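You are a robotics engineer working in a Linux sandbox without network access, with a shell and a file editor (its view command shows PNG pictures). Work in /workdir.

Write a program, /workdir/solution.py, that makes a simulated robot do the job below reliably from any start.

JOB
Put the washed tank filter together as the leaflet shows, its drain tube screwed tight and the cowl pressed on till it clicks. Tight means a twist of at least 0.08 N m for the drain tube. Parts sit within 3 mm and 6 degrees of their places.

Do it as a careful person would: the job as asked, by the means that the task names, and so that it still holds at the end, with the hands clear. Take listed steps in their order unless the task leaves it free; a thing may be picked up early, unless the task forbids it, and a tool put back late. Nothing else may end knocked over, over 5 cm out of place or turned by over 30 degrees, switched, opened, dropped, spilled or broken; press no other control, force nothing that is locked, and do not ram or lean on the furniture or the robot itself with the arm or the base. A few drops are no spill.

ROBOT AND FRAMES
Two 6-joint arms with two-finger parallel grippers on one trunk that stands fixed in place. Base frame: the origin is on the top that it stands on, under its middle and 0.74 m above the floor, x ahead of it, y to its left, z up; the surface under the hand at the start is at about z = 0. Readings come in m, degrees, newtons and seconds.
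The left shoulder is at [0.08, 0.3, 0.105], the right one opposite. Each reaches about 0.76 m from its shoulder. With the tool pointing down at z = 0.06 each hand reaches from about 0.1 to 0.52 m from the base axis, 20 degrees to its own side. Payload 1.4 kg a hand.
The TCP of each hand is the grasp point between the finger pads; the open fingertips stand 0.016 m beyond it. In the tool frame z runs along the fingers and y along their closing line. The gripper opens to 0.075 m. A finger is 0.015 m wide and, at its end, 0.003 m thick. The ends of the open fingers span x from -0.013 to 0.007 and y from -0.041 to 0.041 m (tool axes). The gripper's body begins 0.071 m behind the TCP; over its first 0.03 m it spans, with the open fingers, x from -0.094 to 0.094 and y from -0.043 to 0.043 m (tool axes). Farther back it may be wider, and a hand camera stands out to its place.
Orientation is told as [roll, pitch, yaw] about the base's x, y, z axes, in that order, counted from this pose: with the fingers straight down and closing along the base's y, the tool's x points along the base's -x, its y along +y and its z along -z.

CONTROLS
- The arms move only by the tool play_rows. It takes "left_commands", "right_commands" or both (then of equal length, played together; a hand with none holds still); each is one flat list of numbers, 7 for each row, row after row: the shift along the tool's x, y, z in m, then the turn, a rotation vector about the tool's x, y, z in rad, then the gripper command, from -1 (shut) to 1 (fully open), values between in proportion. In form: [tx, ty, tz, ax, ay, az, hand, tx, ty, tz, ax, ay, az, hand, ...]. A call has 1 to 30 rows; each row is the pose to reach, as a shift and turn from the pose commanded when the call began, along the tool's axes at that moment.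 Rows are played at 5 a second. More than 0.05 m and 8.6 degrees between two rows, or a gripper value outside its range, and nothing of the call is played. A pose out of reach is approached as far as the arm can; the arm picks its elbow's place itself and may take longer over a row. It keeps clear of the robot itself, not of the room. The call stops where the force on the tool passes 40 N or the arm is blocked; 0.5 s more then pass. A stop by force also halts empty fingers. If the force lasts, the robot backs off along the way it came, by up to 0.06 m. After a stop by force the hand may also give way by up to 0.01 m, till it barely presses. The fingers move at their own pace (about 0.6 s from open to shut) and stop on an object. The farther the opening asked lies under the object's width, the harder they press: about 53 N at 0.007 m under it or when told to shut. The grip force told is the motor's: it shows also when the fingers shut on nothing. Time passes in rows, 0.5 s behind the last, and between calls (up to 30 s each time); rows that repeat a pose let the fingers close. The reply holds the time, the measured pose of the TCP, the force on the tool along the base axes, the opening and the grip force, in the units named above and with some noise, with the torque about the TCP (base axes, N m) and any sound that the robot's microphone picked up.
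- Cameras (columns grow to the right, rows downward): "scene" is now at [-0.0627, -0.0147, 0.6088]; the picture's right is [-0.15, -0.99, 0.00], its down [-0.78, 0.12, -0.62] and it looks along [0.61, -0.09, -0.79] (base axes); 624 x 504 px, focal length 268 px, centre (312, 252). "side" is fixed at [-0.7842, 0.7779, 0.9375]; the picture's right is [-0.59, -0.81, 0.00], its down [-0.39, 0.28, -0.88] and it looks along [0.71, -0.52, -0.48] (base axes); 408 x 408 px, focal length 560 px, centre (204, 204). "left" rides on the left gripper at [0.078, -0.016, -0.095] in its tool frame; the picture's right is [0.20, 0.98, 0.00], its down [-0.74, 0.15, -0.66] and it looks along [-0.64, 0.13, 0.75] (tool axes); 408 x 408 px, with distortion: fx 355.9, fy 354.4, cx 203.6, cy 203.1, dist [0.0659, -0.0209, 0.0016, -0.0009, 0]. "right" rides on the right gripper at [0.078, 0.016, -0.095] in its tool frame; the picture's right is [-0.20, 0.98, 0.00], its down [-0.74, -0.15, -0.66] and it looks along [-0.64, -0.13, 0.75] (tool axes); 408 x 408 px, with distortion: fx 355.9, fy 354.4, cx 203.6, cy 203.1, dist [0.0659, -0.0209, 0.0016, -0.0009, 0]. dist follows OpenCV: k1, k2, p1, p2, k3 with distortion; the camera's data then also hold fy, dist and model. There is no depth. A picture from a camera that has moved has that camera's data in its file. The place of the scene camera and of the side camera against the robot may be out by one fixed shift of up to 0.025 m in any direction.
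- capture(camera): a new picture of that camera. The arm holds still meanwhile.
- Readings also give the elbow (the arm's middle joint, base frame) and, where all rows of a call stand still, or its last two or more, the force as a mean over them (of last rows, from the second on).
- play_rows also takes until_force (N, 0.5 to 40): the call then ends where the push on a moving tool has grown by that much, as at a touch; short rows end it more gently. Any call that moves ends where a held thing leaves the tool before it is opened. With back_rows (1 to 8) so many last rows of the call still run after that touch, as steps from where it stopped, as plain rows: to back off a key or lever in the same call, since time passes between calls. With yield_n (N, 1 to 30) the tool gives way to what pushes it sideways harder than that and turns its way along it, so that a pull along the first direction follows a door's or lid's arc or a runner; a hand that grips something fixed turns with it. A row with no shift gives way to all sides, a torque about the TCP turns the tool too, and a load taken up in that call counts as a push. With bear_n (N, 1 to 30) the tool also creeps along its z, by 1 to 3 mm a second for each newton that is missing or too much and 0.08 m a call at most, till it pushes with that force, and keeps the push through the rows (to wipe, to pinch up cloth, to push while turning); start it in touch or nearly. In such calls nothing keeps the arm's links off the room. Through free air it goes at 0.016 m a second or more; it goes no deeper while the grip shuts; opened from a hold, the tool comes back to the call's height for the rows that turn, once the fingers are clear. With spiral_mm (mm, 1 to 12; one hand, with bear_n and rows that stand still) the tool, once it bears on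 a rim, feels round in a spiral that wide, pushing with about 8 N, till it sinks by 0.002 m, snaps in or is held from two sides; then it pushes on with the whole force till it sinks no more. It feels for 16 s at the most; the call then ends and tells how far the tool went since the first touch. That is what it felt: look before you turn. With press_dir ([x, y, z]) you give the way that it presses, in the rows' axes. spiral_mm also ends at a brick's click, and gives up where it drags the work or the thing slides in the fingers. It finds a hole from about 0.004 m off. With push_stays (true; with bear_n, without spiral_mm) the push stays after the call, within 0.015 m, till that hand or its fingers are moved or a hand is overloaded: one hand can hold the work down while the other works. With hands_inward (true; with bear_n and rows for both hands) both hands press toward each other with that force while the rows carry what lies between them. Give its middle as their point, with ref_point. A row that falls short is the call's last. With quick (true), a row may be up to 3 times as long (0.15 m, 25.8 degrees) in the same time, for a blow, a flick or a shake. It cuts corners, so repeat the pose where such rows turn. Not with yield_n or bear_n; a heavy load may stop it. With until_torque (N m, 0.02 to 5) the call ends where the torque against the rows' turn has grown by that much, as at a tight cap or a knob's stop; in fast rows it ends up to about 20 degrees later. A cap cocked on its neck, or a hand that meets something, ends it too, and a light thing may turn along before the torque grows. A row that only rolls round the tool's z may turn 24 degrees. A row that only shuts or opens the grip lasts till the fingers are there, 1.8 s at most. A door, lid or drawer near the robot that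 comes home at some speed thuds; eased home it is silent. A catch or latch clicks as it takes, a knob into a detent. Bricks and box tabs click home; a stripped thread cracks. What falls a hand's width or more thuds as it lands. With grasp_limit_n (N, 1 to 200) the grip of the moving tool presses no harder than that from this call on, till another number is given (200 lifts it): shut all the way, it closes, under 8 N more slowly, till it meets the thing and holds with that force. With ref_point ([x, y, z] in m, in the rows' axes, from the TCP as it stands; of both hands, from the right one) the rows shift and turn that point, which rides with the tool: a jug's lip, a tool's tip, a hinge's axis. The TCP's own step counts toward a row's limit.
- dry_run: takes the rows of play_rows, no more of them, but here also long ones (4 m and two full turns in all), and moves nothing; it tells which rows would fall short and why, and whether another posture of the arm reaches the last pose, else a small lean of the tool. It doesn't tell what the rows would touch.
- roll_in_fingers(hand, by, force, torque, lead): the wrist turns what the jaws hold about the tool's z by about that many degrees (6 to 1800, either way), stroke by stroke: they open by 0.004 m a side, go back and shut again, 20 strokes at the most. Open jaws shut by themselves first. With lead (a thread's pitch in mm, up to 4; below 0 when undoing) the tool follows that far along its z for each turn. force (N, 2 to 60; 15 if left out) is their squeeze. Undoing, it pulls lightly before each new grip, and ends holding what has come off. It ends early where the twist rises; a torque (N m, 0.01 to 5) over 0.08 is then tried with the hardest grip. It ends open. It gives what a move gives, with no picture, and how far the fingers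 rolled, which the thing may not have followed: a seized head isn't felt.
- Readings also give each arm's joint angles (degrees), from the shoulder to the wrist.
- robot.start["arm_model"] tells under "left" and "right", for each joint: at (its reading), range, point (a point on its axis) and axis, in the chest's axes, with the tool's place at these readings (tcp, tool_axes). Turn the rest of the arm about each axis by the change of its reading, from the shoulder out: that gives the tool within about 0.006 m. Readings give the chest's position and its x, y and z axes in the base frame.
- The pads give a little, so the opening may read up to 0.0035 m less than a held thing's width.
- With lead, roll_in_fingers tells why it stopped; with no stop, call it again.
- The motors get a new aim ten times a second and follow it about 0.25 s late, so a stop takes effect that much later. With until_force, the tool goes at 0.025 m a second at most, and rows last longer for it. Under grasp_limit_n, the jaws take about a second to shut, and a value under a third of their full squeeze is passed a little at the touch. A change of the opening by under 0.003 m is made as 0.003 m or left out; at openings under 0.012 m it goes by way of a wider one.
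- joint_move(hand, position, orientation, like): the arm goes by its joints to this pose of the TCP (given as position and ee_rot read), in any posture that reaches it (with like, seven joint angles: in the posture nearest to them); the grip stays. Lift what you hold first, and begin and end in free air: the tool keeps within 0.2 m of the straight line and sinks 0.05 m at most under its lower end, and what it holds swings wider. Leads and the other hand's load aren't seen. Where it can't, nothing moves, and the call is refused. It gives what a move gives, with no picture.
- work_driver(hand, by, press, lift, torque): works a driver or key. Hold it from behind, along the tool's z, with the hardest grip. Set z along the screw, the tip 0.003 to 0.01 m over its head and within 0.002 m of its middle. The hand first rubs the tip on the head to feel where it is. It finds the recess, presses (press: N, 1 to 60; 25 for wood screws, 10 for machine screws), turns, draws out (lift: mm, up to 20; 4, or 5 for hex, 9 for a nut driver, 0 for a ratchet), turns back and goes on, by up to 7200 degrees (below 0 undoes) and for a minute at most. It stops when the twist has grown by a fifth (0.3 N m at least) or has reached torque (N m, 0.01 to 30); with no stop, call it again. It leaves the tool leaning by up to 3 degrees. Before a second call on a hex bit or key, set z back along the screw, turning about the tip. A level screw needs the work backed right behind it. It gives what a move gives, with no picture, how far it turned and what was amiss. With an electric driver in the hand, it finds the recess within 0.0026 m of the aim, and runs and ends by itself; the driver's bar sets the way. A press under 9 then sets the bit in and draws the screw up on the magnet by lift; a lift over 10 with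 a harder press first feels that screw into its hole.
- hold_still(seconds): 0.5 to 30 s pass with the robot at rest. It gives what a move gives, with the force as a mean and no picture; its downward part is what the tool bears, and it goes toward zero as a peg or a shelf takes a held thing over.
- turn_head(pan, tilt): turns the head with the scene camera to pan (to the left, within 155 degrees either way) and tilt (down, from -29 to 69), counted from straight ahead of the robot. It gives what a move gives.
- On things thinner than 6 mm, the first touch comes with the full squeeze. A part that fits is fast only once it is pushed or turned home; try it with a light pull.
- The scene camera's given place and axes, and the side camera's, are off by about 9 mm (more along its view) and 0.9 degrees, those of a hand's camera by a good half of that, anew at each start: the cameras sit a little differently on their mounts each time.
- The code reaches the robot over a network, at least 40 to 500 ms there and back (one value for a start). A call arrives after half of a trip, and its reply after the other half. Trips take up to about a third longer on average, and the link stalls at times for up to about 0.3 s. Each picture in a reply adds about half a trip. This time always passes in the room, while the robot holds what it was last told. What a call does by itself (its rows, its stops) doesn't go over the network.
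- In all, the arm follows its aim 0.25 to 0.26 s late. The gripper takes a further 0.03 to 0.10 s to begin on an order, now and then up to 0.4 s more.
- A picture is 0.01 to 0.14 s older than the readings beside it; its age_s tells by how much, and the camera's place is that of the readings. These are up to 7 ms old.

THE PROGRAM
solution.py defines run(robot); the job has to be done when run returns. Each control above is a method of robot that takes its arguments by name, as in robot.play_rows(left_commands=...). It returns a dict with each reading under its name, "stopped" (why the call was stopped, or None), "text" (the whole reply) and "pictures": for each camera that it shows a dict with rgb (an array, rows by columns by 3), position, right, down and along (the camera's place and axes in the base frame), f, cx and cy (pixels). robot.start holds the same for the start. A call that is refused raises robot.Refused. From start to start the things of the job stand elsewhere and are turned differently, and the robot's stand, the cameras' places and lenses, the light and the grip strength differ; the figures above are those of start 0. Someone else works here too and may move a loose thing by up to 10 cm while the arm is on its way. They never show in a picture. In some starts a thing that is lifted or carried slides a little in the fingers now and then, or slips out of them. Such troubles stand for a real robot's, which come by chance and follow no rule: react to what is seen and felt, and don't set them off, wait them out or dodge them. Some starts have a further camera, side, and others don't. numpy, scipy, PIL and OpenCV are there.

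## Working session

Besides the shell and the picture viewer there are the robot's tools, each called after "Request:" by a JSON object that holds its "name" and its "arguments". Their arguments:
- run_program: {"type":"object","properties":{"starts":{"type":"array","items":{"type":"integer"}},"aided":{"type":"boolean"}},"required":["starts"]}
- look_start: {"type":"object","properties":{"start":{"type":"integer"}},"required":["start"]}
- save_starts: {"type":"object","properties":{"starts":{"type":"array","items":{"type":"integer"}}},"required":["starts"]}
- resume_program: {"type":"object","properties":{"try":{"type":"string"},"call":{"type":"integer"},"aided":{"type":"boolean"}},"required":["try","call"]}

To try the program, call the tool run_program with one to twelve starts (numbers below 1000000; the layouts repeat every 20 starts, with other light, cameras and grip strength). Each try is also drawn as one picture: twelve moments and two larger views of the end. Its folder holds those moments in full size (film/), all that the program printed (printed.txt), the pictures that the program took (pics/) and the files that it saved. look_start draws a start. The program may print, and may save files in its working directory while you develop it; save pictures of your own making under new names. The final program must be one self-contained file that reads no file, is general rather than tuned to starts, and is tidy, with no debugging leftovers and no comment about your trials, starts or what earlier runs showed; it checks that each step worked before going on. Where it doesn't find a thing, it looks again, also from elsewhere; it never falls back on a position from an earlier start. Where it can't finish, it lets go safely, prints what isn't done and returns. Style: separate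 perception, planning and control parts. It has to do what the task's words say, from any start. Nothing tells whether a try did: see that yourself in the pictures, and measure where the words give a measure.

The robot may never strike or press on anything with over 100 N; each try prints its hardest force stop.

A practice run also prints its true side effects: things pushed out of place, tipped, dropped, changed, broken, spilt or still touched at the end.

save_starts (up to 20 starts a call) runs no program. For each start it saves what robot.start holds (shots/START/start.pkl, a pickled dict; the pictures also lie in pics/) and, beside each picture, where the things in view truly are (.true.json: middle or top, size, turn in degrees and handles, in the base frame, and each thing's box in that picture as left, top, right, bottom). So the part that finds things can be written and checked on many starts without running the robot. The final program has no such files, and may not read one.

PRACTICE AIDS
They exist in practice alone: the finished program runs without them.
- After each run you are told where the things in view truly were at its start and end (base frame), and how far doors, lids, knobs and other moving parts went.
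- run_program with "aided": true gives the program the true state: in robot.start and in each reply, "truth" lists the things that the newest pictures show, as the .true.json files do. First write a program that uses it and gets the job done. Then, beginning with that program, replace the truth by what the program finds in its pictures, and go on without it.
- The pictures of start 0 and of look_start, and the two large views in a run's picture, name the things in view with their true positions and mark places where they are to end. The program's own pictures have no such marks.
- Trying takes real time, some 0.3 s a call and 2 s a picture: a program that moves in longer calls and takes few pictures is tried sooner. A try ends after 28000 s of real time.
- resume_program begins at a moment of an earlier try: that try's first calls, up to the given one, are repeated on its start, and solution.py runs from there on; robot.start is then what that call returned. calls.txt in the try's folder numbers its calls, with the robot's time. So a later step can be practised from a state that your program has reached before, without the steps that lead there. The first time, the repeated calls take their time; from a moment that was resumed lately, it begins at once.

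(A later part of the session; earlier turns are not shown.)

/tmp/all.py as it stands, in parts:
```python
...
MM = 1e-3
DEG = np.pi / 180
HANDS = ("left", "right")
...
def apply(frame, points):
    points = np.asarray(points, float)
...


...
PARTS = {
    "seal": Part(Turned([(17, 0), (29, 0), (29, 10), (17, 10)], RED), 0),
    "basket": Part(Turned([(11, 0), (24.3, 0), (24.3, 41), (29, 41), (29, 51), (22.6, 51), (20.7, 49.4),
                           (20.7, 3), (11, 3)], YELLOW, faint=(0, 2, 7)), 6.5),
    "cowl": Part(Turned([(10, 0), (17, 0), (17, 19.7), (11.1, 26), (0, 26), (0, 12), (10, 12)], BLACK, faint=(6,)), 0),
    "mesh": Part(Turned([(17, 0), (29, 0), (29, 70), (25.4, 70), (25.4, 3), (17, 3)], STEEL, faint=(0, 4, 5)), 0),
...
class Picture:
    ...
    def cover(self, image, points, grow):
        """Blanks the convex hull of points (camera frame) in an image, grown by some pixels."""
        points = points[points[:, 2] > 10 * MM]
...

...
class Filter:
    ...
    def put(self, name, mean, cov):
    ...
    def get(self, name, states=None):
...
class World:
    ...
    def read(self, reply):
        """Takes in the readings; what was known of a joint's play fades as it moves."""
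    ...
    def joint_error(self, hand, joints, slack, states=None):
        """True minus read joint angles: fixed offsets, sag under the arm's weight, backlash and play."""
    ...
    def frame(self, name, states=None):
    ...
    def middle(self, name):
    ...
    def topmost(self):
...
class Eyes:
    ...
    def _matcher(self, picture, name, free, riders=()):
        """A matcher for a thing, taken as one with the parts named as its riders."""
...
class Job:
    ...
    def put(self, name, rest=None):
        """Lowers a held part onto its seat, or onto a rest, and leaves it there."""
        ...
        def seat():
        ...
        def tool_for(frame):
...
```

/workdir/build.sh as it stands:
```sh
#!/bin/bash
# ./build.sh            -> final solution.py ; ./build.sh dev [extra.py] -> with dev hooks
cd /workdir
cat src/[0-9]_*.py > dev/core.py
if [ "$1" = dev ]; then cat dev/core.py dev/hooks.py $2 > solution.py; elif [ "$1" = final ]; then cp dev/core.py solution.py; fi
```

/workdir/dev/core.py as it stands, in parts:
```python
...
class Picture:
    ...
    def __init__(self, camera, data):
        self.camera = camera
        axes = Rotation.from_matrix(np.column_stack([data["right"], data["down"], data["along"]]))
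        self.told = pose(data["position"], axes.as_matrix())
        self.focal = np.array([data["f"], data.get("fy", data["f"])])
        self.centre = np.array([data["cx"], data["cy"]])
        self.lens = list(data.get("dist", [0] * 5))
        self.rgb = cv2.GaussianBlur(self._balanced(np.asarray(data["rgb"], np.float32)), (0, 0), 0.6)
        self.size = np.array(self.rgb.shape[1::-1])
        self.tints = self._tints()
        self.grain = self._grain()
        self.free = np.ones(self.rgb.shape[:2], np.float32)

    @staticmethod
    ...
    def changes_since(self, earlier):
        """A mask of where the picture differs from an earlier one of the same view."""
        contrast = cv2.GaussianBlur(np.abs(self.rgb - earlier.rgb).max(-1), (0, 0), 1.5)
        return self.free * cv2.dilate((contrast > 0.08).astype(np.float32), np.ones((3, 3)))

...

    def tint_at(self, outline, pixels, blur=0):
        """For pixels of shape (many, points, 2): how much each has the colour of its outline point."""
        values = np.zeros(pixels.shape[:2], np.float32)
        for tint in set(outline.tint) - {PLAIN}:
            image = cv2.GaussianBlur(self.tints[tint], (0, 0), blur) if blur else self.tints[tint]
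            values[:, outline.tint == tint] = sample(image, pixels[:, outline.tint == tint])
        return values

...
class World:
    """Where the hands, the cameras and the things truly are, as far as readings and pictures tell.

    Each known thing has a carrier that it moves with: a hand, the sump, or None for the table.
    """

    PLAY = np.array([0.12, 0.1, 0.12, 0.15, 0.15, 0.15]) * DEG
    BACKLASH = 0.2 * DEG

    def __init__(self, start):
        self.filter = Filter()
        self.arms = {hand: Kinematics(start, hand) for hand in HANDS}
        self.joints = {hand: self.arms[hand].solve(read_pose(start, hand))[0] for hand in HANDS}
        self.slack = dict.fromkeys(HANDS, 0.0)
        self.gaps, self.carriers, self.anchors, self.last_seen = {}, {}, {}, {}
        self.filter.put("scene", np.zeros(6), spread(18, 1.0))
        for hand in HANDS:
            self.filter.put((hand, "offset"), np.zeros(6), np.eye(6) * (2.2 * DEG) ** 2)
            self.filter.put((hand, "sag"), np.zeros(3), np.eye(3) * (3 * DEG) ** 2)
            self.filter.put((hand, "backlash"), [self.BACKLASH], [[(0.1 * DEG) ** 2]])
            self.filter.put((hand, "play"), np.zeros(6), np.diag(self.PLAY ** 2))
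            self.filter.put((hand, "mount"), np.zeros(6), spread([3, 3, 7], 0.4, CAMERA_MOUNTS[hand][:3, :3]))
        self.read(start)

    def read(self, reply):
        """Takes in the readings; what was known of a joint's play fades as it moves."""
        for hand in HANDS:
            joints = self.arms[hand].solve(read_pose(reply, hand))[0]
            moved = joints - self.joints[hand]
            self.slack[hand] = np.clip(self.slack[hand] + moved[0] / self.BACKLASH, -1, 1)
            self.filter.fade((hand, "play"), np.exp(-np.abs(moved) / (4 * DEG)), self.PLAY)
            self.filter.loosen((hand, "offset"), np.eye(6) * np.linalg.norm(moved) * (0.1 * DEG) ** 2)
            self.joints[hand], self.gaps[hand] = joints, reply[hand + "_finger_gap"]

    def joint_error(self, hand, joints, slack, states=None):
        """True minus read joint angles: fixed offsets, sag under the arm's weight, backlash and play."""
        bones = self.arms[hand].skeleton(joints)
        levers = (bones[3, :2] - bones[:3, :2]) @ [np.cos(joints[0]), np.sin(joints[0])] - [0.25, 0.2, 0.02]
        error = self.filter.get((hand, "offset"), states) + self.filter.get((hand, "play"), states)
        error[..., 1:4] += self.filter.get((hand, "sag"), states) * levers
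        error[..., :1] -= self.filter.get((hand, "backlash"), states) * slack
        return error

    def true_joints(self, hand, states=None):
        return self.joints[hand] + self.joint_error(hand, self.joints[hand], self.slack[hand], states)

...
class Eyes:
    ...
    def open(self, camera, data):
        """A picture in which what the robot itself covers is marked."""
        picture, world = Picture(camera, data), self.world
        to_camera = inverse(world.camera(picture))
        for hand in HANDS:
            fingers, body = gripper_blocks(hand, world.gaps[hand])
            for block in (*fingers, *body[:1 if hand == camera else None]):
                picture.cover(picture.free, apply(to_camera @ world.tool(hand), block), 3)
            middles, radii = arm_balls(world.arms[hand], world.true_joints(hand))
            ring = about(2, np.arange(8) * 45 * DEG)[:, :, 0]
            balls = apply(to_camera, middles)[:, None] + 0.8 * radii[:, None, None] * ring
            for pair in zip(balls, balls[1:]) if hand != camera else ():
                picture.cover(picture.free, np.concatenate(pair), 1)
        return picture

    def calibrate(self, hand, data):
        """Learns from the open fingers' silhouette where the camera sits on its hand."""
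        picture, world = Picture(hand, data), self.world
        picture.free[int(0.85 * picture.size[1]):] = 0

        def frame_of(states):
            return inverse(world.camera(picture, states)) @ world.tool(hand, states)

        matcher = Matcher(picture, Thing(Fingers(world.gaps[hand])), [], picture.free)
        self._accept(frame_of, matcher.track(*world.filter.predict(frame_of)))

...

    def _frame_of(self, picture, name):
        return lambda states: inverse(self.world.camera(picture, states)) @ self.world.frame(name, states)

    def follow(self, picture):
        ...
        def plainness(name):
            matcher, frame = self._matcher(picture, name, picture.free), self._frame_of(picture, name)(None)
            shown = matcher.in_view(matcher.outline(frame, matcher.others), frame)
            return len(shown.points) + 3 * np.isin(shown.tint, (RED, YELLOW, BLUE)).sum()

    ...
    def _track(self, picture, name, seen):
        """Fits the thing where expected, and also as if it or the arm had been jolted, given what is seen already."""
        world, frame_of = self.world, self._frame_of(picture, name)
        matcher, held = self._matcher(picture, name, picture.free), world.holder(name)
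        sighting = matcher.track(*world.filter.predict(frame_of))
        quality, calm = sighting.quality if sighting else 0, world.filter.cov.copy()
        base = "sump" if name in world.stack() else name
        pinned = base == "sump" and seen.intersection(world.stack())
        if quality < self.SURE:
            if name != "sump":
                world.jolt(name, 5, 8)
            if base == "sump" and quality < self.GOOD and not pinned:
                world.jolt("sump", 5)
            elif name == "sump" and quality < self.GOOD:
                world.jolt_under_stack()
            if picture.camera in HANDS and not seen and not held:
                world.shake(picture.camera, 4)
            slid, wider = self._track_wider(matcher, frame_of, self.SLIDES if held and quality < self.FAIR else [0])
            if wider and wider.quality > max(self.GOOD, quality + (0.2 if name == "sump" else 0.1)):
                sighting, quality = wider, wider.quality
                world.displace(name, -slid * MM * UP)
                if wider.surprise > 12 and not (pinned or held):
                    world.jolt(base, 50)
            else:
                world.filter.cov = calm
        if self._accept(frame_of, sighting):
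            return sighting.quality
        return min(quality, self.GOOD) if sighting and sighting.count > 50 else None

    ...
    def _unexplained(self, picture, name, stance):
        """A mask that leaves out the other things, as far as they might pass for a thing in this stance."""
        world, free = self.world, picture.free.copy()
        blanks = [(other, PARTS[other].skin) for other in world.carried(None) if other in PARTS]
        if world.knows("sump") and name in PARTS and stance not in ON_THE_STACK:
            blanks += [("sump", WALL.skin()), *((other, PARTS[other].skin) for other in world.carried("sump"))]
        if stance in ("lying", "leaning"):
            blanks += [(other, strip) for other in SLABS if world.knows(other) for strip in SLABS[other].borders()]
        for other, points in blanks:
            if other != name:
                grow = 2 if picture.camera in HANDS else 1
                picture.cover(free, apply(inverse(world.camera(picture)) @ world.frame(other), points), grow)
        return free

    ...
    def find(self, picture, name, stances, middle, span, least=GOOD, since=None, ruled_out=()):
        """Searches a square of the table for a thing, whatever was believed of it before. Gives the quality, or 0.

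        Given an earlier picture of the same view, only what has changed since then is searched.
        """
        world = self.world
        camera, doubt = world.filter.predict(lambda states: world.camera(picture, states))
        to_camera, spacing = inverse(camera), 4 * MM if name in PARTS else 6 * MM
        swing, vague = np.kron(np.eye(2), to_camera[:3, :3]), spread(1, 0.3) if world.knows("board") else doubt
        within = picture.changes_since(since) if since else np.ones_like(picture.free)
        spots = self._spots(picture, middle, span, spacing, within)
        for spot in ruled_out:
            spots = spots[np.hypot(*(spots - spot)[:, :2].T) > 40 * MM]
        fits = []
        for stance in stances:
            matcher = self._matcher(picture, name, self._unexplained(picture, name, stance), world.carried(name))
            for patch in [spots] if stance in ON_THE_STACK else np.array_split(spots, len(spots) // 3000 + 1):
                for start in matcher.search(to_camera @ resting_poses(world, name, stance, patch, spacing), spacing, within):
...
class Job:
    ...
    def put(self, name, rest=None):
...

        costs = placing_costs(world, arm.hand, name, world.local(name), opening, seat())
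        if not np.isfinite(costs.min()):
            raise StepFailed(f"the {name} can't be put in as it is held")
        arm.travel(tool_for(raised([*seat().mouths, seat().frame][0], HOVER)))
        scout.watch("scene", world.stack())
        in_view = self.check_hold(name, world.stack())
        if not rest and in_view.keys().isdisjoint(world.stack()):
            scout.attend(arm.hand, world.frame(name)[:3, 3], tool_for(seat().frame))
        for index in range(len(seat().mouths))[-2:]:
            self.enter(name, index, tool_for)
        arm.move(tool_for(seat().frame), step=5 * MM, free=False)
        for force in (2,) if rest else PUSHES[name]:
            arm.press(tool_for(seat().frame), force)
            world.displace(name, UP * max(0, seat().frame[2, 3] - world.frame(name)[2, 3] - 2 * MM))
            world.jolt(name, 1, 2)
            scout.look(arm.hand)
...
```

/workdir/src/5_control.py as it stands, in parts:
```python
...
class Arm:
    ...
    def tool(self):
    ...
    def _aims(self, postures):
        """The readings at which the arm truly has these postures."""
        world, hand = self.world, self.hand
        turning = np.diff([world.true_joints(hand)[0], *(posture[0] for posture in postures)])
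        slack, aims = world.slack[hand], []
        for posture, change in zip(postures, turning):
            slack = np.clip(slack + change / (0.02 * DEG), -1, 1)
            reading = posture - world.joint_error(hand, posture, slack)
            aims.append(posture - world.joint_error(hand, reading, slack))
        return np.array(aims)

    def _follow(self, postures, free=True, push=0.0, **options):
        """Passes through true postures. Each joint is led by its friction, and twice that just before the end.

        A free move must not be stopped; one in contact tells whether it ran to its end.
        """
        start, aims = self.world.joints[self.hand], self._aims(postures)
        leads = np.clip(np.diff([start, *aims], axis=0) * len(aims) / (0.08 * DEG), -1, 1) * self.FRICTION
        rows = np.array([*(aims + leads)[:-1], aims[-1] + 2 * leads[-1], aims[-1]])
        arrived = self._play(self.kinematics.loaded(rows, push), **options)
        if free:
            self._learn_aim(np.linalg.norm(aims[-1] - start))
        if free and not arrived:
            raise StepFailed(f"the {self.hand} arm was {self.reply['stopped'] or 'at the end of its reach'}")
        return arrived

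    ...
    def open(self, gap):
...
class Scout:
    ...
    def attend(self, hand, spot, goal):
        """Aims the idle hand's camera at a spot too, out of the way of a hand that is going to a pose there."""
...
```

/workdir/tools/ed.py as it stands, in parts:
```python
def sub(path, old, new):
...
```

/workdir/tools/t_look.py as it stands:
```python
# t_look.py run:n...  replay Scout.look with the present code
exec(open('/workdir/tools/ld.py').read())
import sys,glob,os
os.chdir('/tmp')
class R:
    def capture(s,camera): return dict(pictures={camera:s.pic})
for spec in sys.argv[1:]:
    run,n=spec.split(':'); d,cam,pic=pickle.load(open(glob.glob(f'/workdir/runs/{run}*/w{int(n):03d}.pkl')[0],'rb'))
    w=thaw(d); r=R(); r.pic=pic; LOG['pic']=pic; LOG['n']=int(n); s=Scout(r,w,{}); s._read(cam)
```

```bash
cd /workdir && python3 - <<'EOF'
exec(open('/workdir/tools/ed.py').read())
sub(3,'''    BACKLASH = 0.2 * DEG
''','''    SAG = np.array([2.7, 3, 4]) * DEG
''')
sub(3,'''        self.slack = dict.fromkeys(HANDS, 0.0)
''','')
sub(3,'''            self.filter.put((hand, "sag"), np.zeros(3), np.eye(3) * (3 * DEG) ** 2)
            self.filter.put((hand, "backlash"), [self.BACKLASH], [[(0.1 * DEG) ** 2]])
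''','''            self.filter.put((hand, "sag"), self.SAG, np.eye(3) * (3 * DEG) ** 2)
''')
sub(3,'''            self.slack[hand] = np.clip(self.slack[hand] + moved[0] / self.BACKLASH, -1, 1)
''','')
sub(3,'''    def joint_error(self, hand, joints, slack, states=None):
        """True minus read joint angles: fixed offsets, sag under the arm's weight, backlash and play."""
''','''    def joint_error(self, hand, joints, states=None):
        """True minus read joint angles: fixed offsets, play, and sag for each metre that the hand overhangs a joint."""
''')
sub(3,'''        error[..., :1] -= self.filter.get((hand, "backlash"), states) * slack
''','')
sub(3,'self.joint_error(hand, self.joints[hand], self.slack[hand], states)','self.joint_error(hand, self.joints[hand], states)')
s=open('src/5_control.py').read()
a=s.index('        world, hand = self.world, self.hand\n        turning ='); b=s.index('    def _follow(')
s=s[:a]+'''        def error(readings):
            return self.world.joint_error(self.hand, readings)

        return np.array([posture - error(posture - error(posture)) for posture in postures])

'''+s[b:]
open('src/5_control.py','w').write(s)
# depth-aware mask
sub(3,'''        self.free = np.ones(self.rgb.shape[:2], np.float32)
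''','''        self.robot_parts = []
''')
sub(3,'return self.free * cv2.dilate((contrast','return self.free() * cv2.dilate((contrast')
sub(3,'''    def tint_at(self''','''    def free(self, depth=np.inf):
        """A mask that leaves out those of the robot's parts that begin nearer than a depth."""
        mask = np.ones(self.rgb.shape[:2], np.float32)
        for points, grow in self.robot_parts:
            if points[:, 2].min() < depth:
                self.cover(mask, points, grow)
        return mask

    def tint_at(self''')
sub(3,'picture.cover(picture.free, apply(to_camera @ world.tool(hand), block), 3)','picture.robot_parts.append((apply(to_camera @ world.tool(hand), block), 3))')
sub(3,'picture.cover(picture.free, np.concatenate(pair), 1)','picture.robot_parts.append((np.concatenate(pair), 1))')
sub(3,'''        picture.free[int(0.85 * picture.size[1]):] = 0
''','''        free = picture.free()
        free[int(0.85 * picture.size[1]):] = 0
''')
sub(3,'[], picture.free)','[], free)')
sub(3,'''    def _frame_of(self, picture, name):''','''    def _tracker(self, picture, name):
        """A matcher for a thing that is about where it is expected, so that the robot doesn't hide it from behind."""
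        depths = apply(self._frame_of(picture, name)(None), PARTS[name].skin)[:, 2] if name in PARTS else np.inf
        return self._matcher(picture, name, picture.free(np.max(depths) + 30 * MM))

    def _frame_of(self, picture, name):''')
sub(3,'matcher, frame = self._matcher(picture, name, picture.free), self','matcher, frame = self._tracker(picture, name), self')
sub(3,'matcher, held = self._matcher(picture, name, picture.free), world','matcher, held = self._tracker(picture, name), world')
sub(3,'self.world, picture.free.copy()','self.world, picture.free()')
sub(3,'np.ones_like(picture.free)','np.ones(picture.size[::-1], np.float32)')
sub(6,'scout.attend(arm.hand, world.frame(name)[:3, 3], tool_for(seat().frame))','scout.attend(arm.hand, world.middle(world.topmost() or "sump"), tool_for(seat().frame))')
EOF
sed -i 's/picture\.free\b\([^(]\)/picture.free()\1/g' dev/hooks.py; grep -n "free" dev/hooks.py tools/*.py | grep -v freeze | cut -c1-140; ./build.sh >/dev/null
python3 tools/t_look.py 037_start121:177 037_start121:179 037_start121:188 026_start61:165 026_start61:167 026_start61:176 036_start101:159 | cut -c1-170;  python3 tools/t_scene.py 2>&1 | tail -5
```

```text
dev/hooks.py:54:        m = self._matcher(picture, name, picture.free()); f = self._frame_of(picture, name)(None)
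dev/hooks.py:64:    im = (np.clip(picture.rgb[:, :, ::-1] * 200, 0, 255) * (0.6 + 0.4 * picture.free()[..., None])).astype(np.uint8)
tools/fitprofile.py:3:def fit(name, corners, tint, faint, specs, free):
tools/fitprofile.py:8:        m=e._matcher(p,name,p.free); data.append([p,m,inverse(w.camera(p))@w.frame(name)])
tools/fitprofile.py:11:        shape=Turned(corners,tint,faint); rows=[]; rhs=[]; N=len(free)+6*len(data); qs=[]
tools/fitprofile.py:14:            S=m.slopes(o,f,nm); rad=np.hypot(*o.points[:,:2].T); J=np.zeros((len(px),N)); J[:,len(free)+6*k:len(free)
tools/fitprofile.py:15:            for j,(idx,ax) in enumerate(free):
tools/fitprofile.py:21:        A=np.vstack(rows); b=np.concatenate(rhs); P=np.diag(np.r_[np.full(len(free),.3),np.tile([1/(1*MM)]*3+[1/(.5*D
tools/fitprofile.py:23:        for j,(idx,ax) in enumerate(free):
tools/fitprofile.py:25:        for k in range(len(data)): data[k][2]=nudged(data[k][2],x[len(free)+6*k:len(free)+6*k+6])
tools/fitprofile.py:27:    print(np.sqrt(np.diag(np.linalg.inv(A.T@A/.1+P)))[:len(free)], np.array(qs))
tools/fitprofile2.py:4:def fit(name, corners, tint, faint, specs, free, bloom=True):
tools/fitprofile2.py:9:        m=e._matcher(p,name,p.free); top=apply(w.frame(name),[0,0,.12]); f=pose(top-[0,0,.12]); tc=inverse(w.camera(p
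tools/fitprofile2.py:13:        shape=Turned(corners,tint,faint); rows=[]; rhs=[]; K=7; N=len(free)+K*len(data); qs=[]; P=np.zeros((N,N)); g
tools/fitprofile2.py:16:            S=m.slopes(o,f,nm); rad=np.hypot(*o.points[:,:2].T); J=np.zeros((len(px),N)); s=slice(len(free)+K*k,len(
tools/fitprofile2.py:18:            for j,(idx,ax) in enumerate(free):
tools/fitprofile2.py:26:        for j,(idx,ax) in enumerate(free):
tools/fitprofile2.py:28:        for k in range(len(data)): data[k][2]=nudged(data[k][2],x[len(free)+K*k:len(free)+K*k+6])
tools/fitprofile2.py:30:    print(np.sqrt(np.diag(np.linalg.inv(A.T@A/.3+P)))[:len(free)], np.array(qs), 'bloom', x[len(free)+6::7])
  #177 look right corr [ 0.  0. -0.]: tube q0.91 n144 s0
       tube on sump [ -1.73   1.43 124.25] axis [-0.03  0.45] in hand [110.68   0.28   7.03] axis [-1.   -0.    0.02]
  #179 look right corr [ 0.  0. -0.]: tube q0.85 n139 s2
       tube on sump [-1.82 -0.6  59.03] axis [0.45 0.77] in hand [110.63   0.36   7.83] axis [-1.   -0.    0.01]
  #188 look right corr [-1.33  0.88 -0.16]: basket q0.81 n133 s9 | tube q0.82 n90 s1 | mesh!(0.61) q0.90 n73 s1
       basket on sump [-2.11  1.13 52.35] axis [0.75 0.08] 
       mesh on sump [-2.76  1.56 22.12] axis [0.98 0.31] 
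       tube on sump [-2.39 -0.55 34.73] axis [0.56 0.79] in hand [110.6    0.18   7.62] axis [-1.   -0.    0.01]
  #165 look right corr [0. 0. 0.]: tube q0.06 n194 s3
       tube on sump [ -2.56   0.78 124.4 ] axis [-0.11  0.61] in hand [114.59   9.19   9.97] axis [-1.    0.01  0.03]
  #167 look right corr [0. 0. 0.]: tube q0.09 n192 s15
       tube on sump [-0.56  4.13 60.59] axis [-0.05  0.01] in hand [114.59   9.19   9.97] axis [-1.    0.01  0.03]
  #176 look right corr [0. 0. 0.]: tube q0.08 n190 s15
       tube on sump [-2.32  3.81 59.44] axis [-0.2  -0.33] in hand [114.59   9.19   9.97] axis [-1.    0.01  0.03]
  #159 look right corr [ 0. -0.  0.]: tube q0.85 n154 s0
       tube on sump [ -1.86   2.49 123.15] axis [0.24 0.25] in hand [111.81  -0.45   7.34] axis [-1.    0.    0.02]
  File "/workdir/tools/t_scene.py", line 14, in <module>
    sheet(ims,5)
    ~~~~~^^^^^^^
  File "<string>", line 5, in sheet
ValueError: max() iterable argument is empty
```

```bash
cd /workdir && ls && wc -l src/*.py && ./build.sh dev && ls -la solution.py
```

```text
build.sh
dev
pics
runs
shots
solution.py
src
start0
tools
   206 src/1_geometry.py
   234 src/2_models.py
   723 src/3_perception.py
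   367 src/4_planning.py
   304 src/5_control.py
   334 src/6_job.py
  2168 total
-rw-r--r-- 1 agent agent 121594 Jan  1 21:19 solution.py
```

```bash
cd /workdir && cat src/6_job.py
```

```text
# ======================================================================================
# The job
# ======================================================================================

class Job:
    """Fits the parts in the leaflet's order; after a setback it finds out how things stand and goes on."""

    # Where (mm from the middle) a part is offered to an opening, in turn, until it goes in.
    OFFERS = ((0, 0, 0), (0, 0, 0), (1.4, 0, 0), (-1.4, 0, 0), (0, 1.4, 0), (0, -1.4, 0))
    TIGHT_TWIST, STOP_TWIST = 0.14, 0.15
    THREAD_ANGLE, SCREWED_HEIGHT = 1080 * DEG, 17.5 * MM
    LONGEST_SLIDE = 22 * MM
    MOST_SETBACKS = 14

    def __init__(self, robot):
        self.troubles = (StepFailed, robot.Refused)
        self.world = World(robot.start)
        self.arms = {hand: Arm(robot, self.world, hand) for hand in HANDS}
        self.scout = Scout(robot, self.world, self.arms)
        self.to_do, self.tried_grasps = list(PUSHES), []
        self.setbacks_in_hand = 0

    def run(self):
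        for setbacks in range(self.MOST_SETBACKS):
            try:
                self.recover() if setbacks else self.scout.take_stock()
                for name in ("board", "sump", *self.to_do):
                    if not self.world.knows(name):
                        self.scout.locate(name)
                while self.to_do:
                    self.fit(self.to_do[0])
                    self.to_do.pop(0)
                break
            except self.troubles as trouble:
                print(f"Setback: {trouble}")
            except ThingLost as trouble:
                print(f"Giving up: {trouble}")
                break
        self.leave()
        print(f"Not done: the {', the '.join(self.to_do)}." if self.to_do else "The tank filter is together.")

    def fit(self, name):
        self.tried_grasps = [grasp for grasp in self.tried_grasps if grasp[0] == name]
        for _ in range(4):
            if not self.is_seated(name):
                self.bring(name)
        if not self.is_seated(name):
            raise StepFailed(f"the {name} doesn't get to its place")
        if name == "seal":
            self.tamp_seal()
        elif name == "tube":
            self.screw_tube()

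    def misfit(self, name):
        """A part's frame in that of its seat."""
        return inverse(seat_of(self.world, name).frame) @ self.world.frame(name)

    def is_down(self, name, height=4 * MM):
        miss = self.misfit(name)
        in_place = np.hypot(*miss[:2, 3]) < (4 if name == "seal" else 7) * MM and miss[2, 3] < height and lean_of(miss) < 6 * DEG
        return in_place and (name != "cowl" or any(arm.heard_click for arm in self.arms.values()))

    def is_seated(self, name):
        return self.world.carriers[name] == "sump" and self.is_down(name)

    # ---- moving a part ----

    def bring(self, name):
        """Takes a part to its seat, or to a rest where it can be grasped better, or back if it hangs by its end."""
        world = self.world
        if not world.holder(name):
            self.scout.look("scene")
            grasp, seat = plan_next_move(world, name, [grasp[1:] for grasp in self.tried_grasps])
            origin = self.pick(name, grasp)
            slid = abs(inverse(world.local(name))[2, 3] - grasp.tool[2, 3]) > self.LONGEST_SLIDE
            self.put(name, origin if slid else None if seat.mouths else seat)
        elif self.setbacks_in_hand < 2:
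            self.put(name)
        else:
            self.put_aside()
            self.scout.locate(name)

    def pick(self, name, grasp):
        """Grasps and lifts a part. Gives the rest that it came from."""
        world, scout = self.world, self.scout
        planned = world.frame(name)
        arm = scout.use(grasp.hand)

        def hold():
            return unspun(world.frame(name), planned) @ grasp.tool

        self.tried_grasps.append((name, grasp.hand, hold()))
        arm.open(opening_for(grasp.width))
        arm.travel(backed(hold(), APPROACH))
        scout.watch(arm.hand, [name], least=Eyes.GOOD)
        arm.move(backed(hold(), 14 * MM))
        scout.watch(arm.hand, [name])
        arm.move(hold(), step=4 * MM)
        arm.settle(hold(), across=0.8 * MM)
        scout.watch(arm.hand, [name])
        arm.grasp(grasp.width, grasp.force)
        world.hand_over(name, arm.hand)
        pinched = apply(world.local(name), UP * apply(grasp.tool, [0, 0, FINGERTIP])[2])
        centring = inverse(grasp.tool)[1, 3] - pinched[1]
        world.displace(name, centring * arm.tool[:3, 1])
        world.loosen(name, 1 + abs(centring) / (3 * MM), 1 + abs(centring) / (2 * MM))
        self.setbacks_in_hand = 0
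        for each in self.arms.values():
            each.heard_click = False
        scout.look(arm.hand)
        origin = Seat(world.frame(name), [])
        self.lift(name)
        self.check_hold(name)
        return origin

    def lift(self, name):
        """Raises a held part straight up, till it is out of the stack if it is in it."""
        arm, foot = self.arms[self.world.holder(name)], self.world.frame(name)[:3, 3]
        below = seat_of(self.world, name).mouths[0][:3, 3] - foot
        arm.move_within_reach(raised(arm.tool, max(LIFT, below[2] + HOVER if np.hypot(*below[:2]) < 20 * MM else 0)))

    def check_hold(self, name, *others):
        """Looks how a held part lies in the fingers now, and at other groups of things. Gives their qualities."""
        self.world.jolt(name, 1, 2)
        return self.scout.watch(self.world.holder(name), [name], *others)

    def put(self, name, rest=None):
        """Lowers a held part onto its seat, or onto a rest, and leaves it there."""
        world, scout = self.world, self.scout
        arm = scout.use(world.holder(name))
        opening = opening_for(arm.gap)

        def seat():
            return rest or seat_of(world, name)

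        def tool_for(frame):
            return frame @ SPINS[costs.argmin()] @ inverse(world.local(name))

        costs = placing_costs(world, arm.hand, name, world.local(name), opening, seat())
        if not np.isfinite(costs.min()):
            raise StepFailed(f"the {name} can't be put in as it is held")
        arm.travel(tool_for(raised([*seat().mouths, seat().frame][0], HOVER)))
        scout.watch("scene", world.stack())
        in_view = self.check_hold(name, world.stack())
        if not rest and in_view.keys().isdisjoint(world.stack()):
            scout.attend(arm.hand, world.middle(world.topmost() or "sump"), tool_for(seat().frame))
        for index in range(len(seat().mouths))[-2:]:
            self.enter(name, index, tool_for)
        arm.move(tool_for(seat().frame), step=5 * MM, free=False)
        for force in (2,) if rest else PUSHES[name]:
            arm.press(tool_for(seat().frame), force)
            world.displace(name, UP * max(0, seat().frame[2, 3] - world.frame(name)[2, 3] - 2 * MM))
            world.jolt(name, 1, 2)
            scout.look(arm.hand)
            if self.is_down(name, 2 * MM):
                break
        if not rest and not self.is_down(name):
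            raise StepFailed(f"the {name} doesn't go home")
        world.hand_over(name, None if rest else "sump")
        arm.open(opening)
        world.loosen(name, [1, 1, 2], [1.5, 1.5, 0])
        arm.move_within_reach(backed(arm.tool, APPROACH))
        scout.watch(arm.hand, [name])

    def enter(self, name, index, tool_for):
        """Lines a held part's foot up with one of the openings over its seat, and feels it in."""
        world = self.world
        arm = self.arms[world.holder(name)]

        def mouth():
            return seat_of(world, name).mouths[index]

        depth = min(9 * MM, mouth()[2, 3] - seat_of(world, name).frame[2, 3])
        for offer in np.array(self.OFFERS) * MM:
            arm.move(tool_for(shifted(mouth(), offer + 5 * MM * UP)), step=5 * MM)
            for _ in range(2):
                self.scout.watch(arm.hand, [name], world.stack())
                arm.settle(tool_for(shifted(mouth(), offer + 2.5 * MM * UP)), world.local(name)[:3, 3])
            arm.move(tool_for(shifted(mouth(), offer - depth * UP)), step=3 * MM, free=False)
            self.check_hold(name)
            if world.frame(name)[2, 3] - mouth()[2, 3] < min(5.5 * MM, depth / 2 + 3 * MM) - depth:
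                return
        raise StepFailed(f"the {name} doesn't go into its opening")

    # ---- making a part fast ----

    def tamp_seal(self):
        """Presses the seal down its groove with both fingertips, crosswise, till it lies low both ways.

        A seal that is caught on the rim gives way all at once, so the full push is kept until it is nearly down.
        """
        world, scout, tool, low = self.world, self.scout, None, 0

        def over(height):
            return level(world, "sump", height) @ tool

        for light_push in (6, 6, 10, 10, 14, 14):
            hand, tool = plan_tamping(world, tool)
            arm = scout.use(hand)
            arm.open(SEAL_TOP.width * MM)
            arm.travel(over(40))
            scout.watch(hand, world.stack())
            arm.move(over(20))
            scout.watch(hand, world.stack())
            arm.settle(over(19))
            world.forget("seal")
            arm.move(over(4), step=4 * MM, free=False)
            for force in (light_push, 18, SEAL_TOP.force):
                arm.press(over(0), force)
                height = arm.fingertips[2] - world.frame("sump")[2, 3]
                if height > (30 if force == light_push else 27) * MM:
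                    break
            arm.move(over(40))
            if height < 16 * MM:
                raise StepFailed("the seal is not in its groove")
            low = low + 1 if height < 25 * MM else 0
            if low == 2:
                return
        raise StepFailed("the seal doesn't go down")

    def screw_tube(self):
        """Turns the tube by its knurl, stroke by stroke, till it is down and bears the twist."""
        world, scout = self.world, self.scout
        hand, tool, angle = plan_strokes(world)
        arm, force, turned = scout.use(hand), KNURL.force, 0.0

        def ready():
            return level(world, "sump", 0) @ tool

        def is_low():
            return world.local("tube")[2, 3] < self.SCREWED_HEIGHT

        arm.open(FULL_GAP)
        arm.travel(backed(ready(), APPROACH))
        scout.watch(hand, world.stack())
        arm.move(backed(ready(), 14 * MM))
        scout.watch(hand, world.stack())
        arm.move(ready())
        for _ in range(int(2.5 * self.THREAD_ANGLE / angle)):
            push = 2 if is_low() or turned < self.THREAD_ANGLE * 0.7 else 6
            stopped = not self.stroke(arm, tool, angle / 2, -angle / 2, force, push, until_torque=self.STOP_TWIST)[0]
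            turned += 0 if stopped else angle
            if is_low() and (stopped or turned > 1.2 * self.THREAD_ANGLE):
                if self.nip(arm, tool, force) > self.TIGHT_TWIST:
                    arm.move_within_reach(backed(arm.tool, APPROACH))
                    return
                force = min(force + 3, 2 * KNURL.force)
            elif stopped:
                self.stroke(arm, tool, -angle / 2, angle / 2, force, 2)
        raise StepFailed("the tube doesn't get tight")

    def stroke(self, arm, tool, start, end, force, push, **options):
        """Turns the tube from one angle to another and lets go under load. Gives whether it got there, and the twist."""
        axis = level(self.world, "sump", 0)
        arm.swing(axis, tool, start)
        arm.settle(axis @ spun(start) @ tool, across=0.8 * MM)
        arm.grasp(KNURL.width * MM, force)
        arrived, twist = arm.swing(axis, tool, end, push, **options), arm.twist
        arm.open(opening_for(KNURL.width * MM))
        self.world.loosen("tube", [0.3, 0.3, 1.5], [0.5, 0.5, 0])
        self.scout.watch(arm.hand, self.world.stack())
        return arrived, twist

    def nip(self, arm, tool, force):
        """A short turn in which the fingers slip on a tight tube. Gives its twist beyond that of the same turn in the air."""
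        for angle in (15 * DEG, -15 * DEG):
            arm.swing(level(self.world, "sump", 0), tool, angle)
        idle = arm.twist
        return self.stroke(arm, tool, 15 * DEG, -15 * DEG, force, 2)[1] - idle

    # ---- setbacks and the end ----

    def withdraw(self):
        """Gets the hands clear of what they are in or on. A part that has slipped out counts as lost."""
        for hand, arm in self.arms.items():
            for name in self.world.carried(hand) if arm.pinch is None else ():
                self.world.forget(name)
            if self.scout.is_parked(hand):
                continue
            if self.world.carried(hand):
                self.lift(*self.world.carried(hand))
            else:
                arm.open(opening_for(arm.gap) if arm.grip < -0.99 and arm.gap > 3 * MM else arm.gap)
                with contextlib.suppress(StepFailed):
                    arm.move_within_reach(backed(arm.tool, APPROACH))

    def recover(self):
        """Finds out how things stand; what has been knocked off the stack is to be done again."""
        world, scout = self.world, self.scout
        self.setbacks_in_hand += 1
        self.withdraw()
        qualities = scout.overview()
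        for arm in self.arms.values():
            if arm.gap < 3 * MM:
                arm.open(FULL_GAP)
        for name in ("board", "sump"):
            if not world.knows(name) or qualities.get(name, 1) <= Eyes.GOOD:
                scout.locate(name)
        fitted = [name for name in PUSHES if name not in self.to_do and world.knows(name)]
        qualities = scout.view(world.middle(fitted[-1]), 0.25) if fitted else {}
        for name in fitted:
            if qualities.get(name, 1) < Eyes.GONE:
                scout.locate(name)
                if not self.is_seated(name):
                    self.to_do = list(PUSHES)[list(PUSHES).index(name):]
                    break
        if not world.holder(self.to_do[0]):
            scout.locate(self.to_do[0])

    def put_aside(self):
        """Sets what is held down by feel, for the way it lies in the fingers may not be known well."""
        for hand, arm in self.arms.items():
            for name in self.world.carried(hand):
                tool = plan_rest(self.world, name, opening_for(arm.gap))
                self.scout.use(hand).travel(raised(tool, HOVER))
                arm.move(raised(tool, -2 * MM), step=4 * MM, free=False)
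                arm.open(opening_for(arm.gap))
                self.world.forget(name)
                arm.move_within_reach(backed(arm.tool, APPROACH))

    def leave(self):
        """Puts down what is still held and takes the hands away, each as far as it can be done."""
        steps = [self.withdraw, self.put_aside] if self.to_do else []
        for step in (*steps, lambda: self.scout.park(*HANDS)):
            try:
                step()
            except self.troubles as trouble:
                print(f"Setback: {trouble}")


def run(robot):
    Job(robot).run()
```

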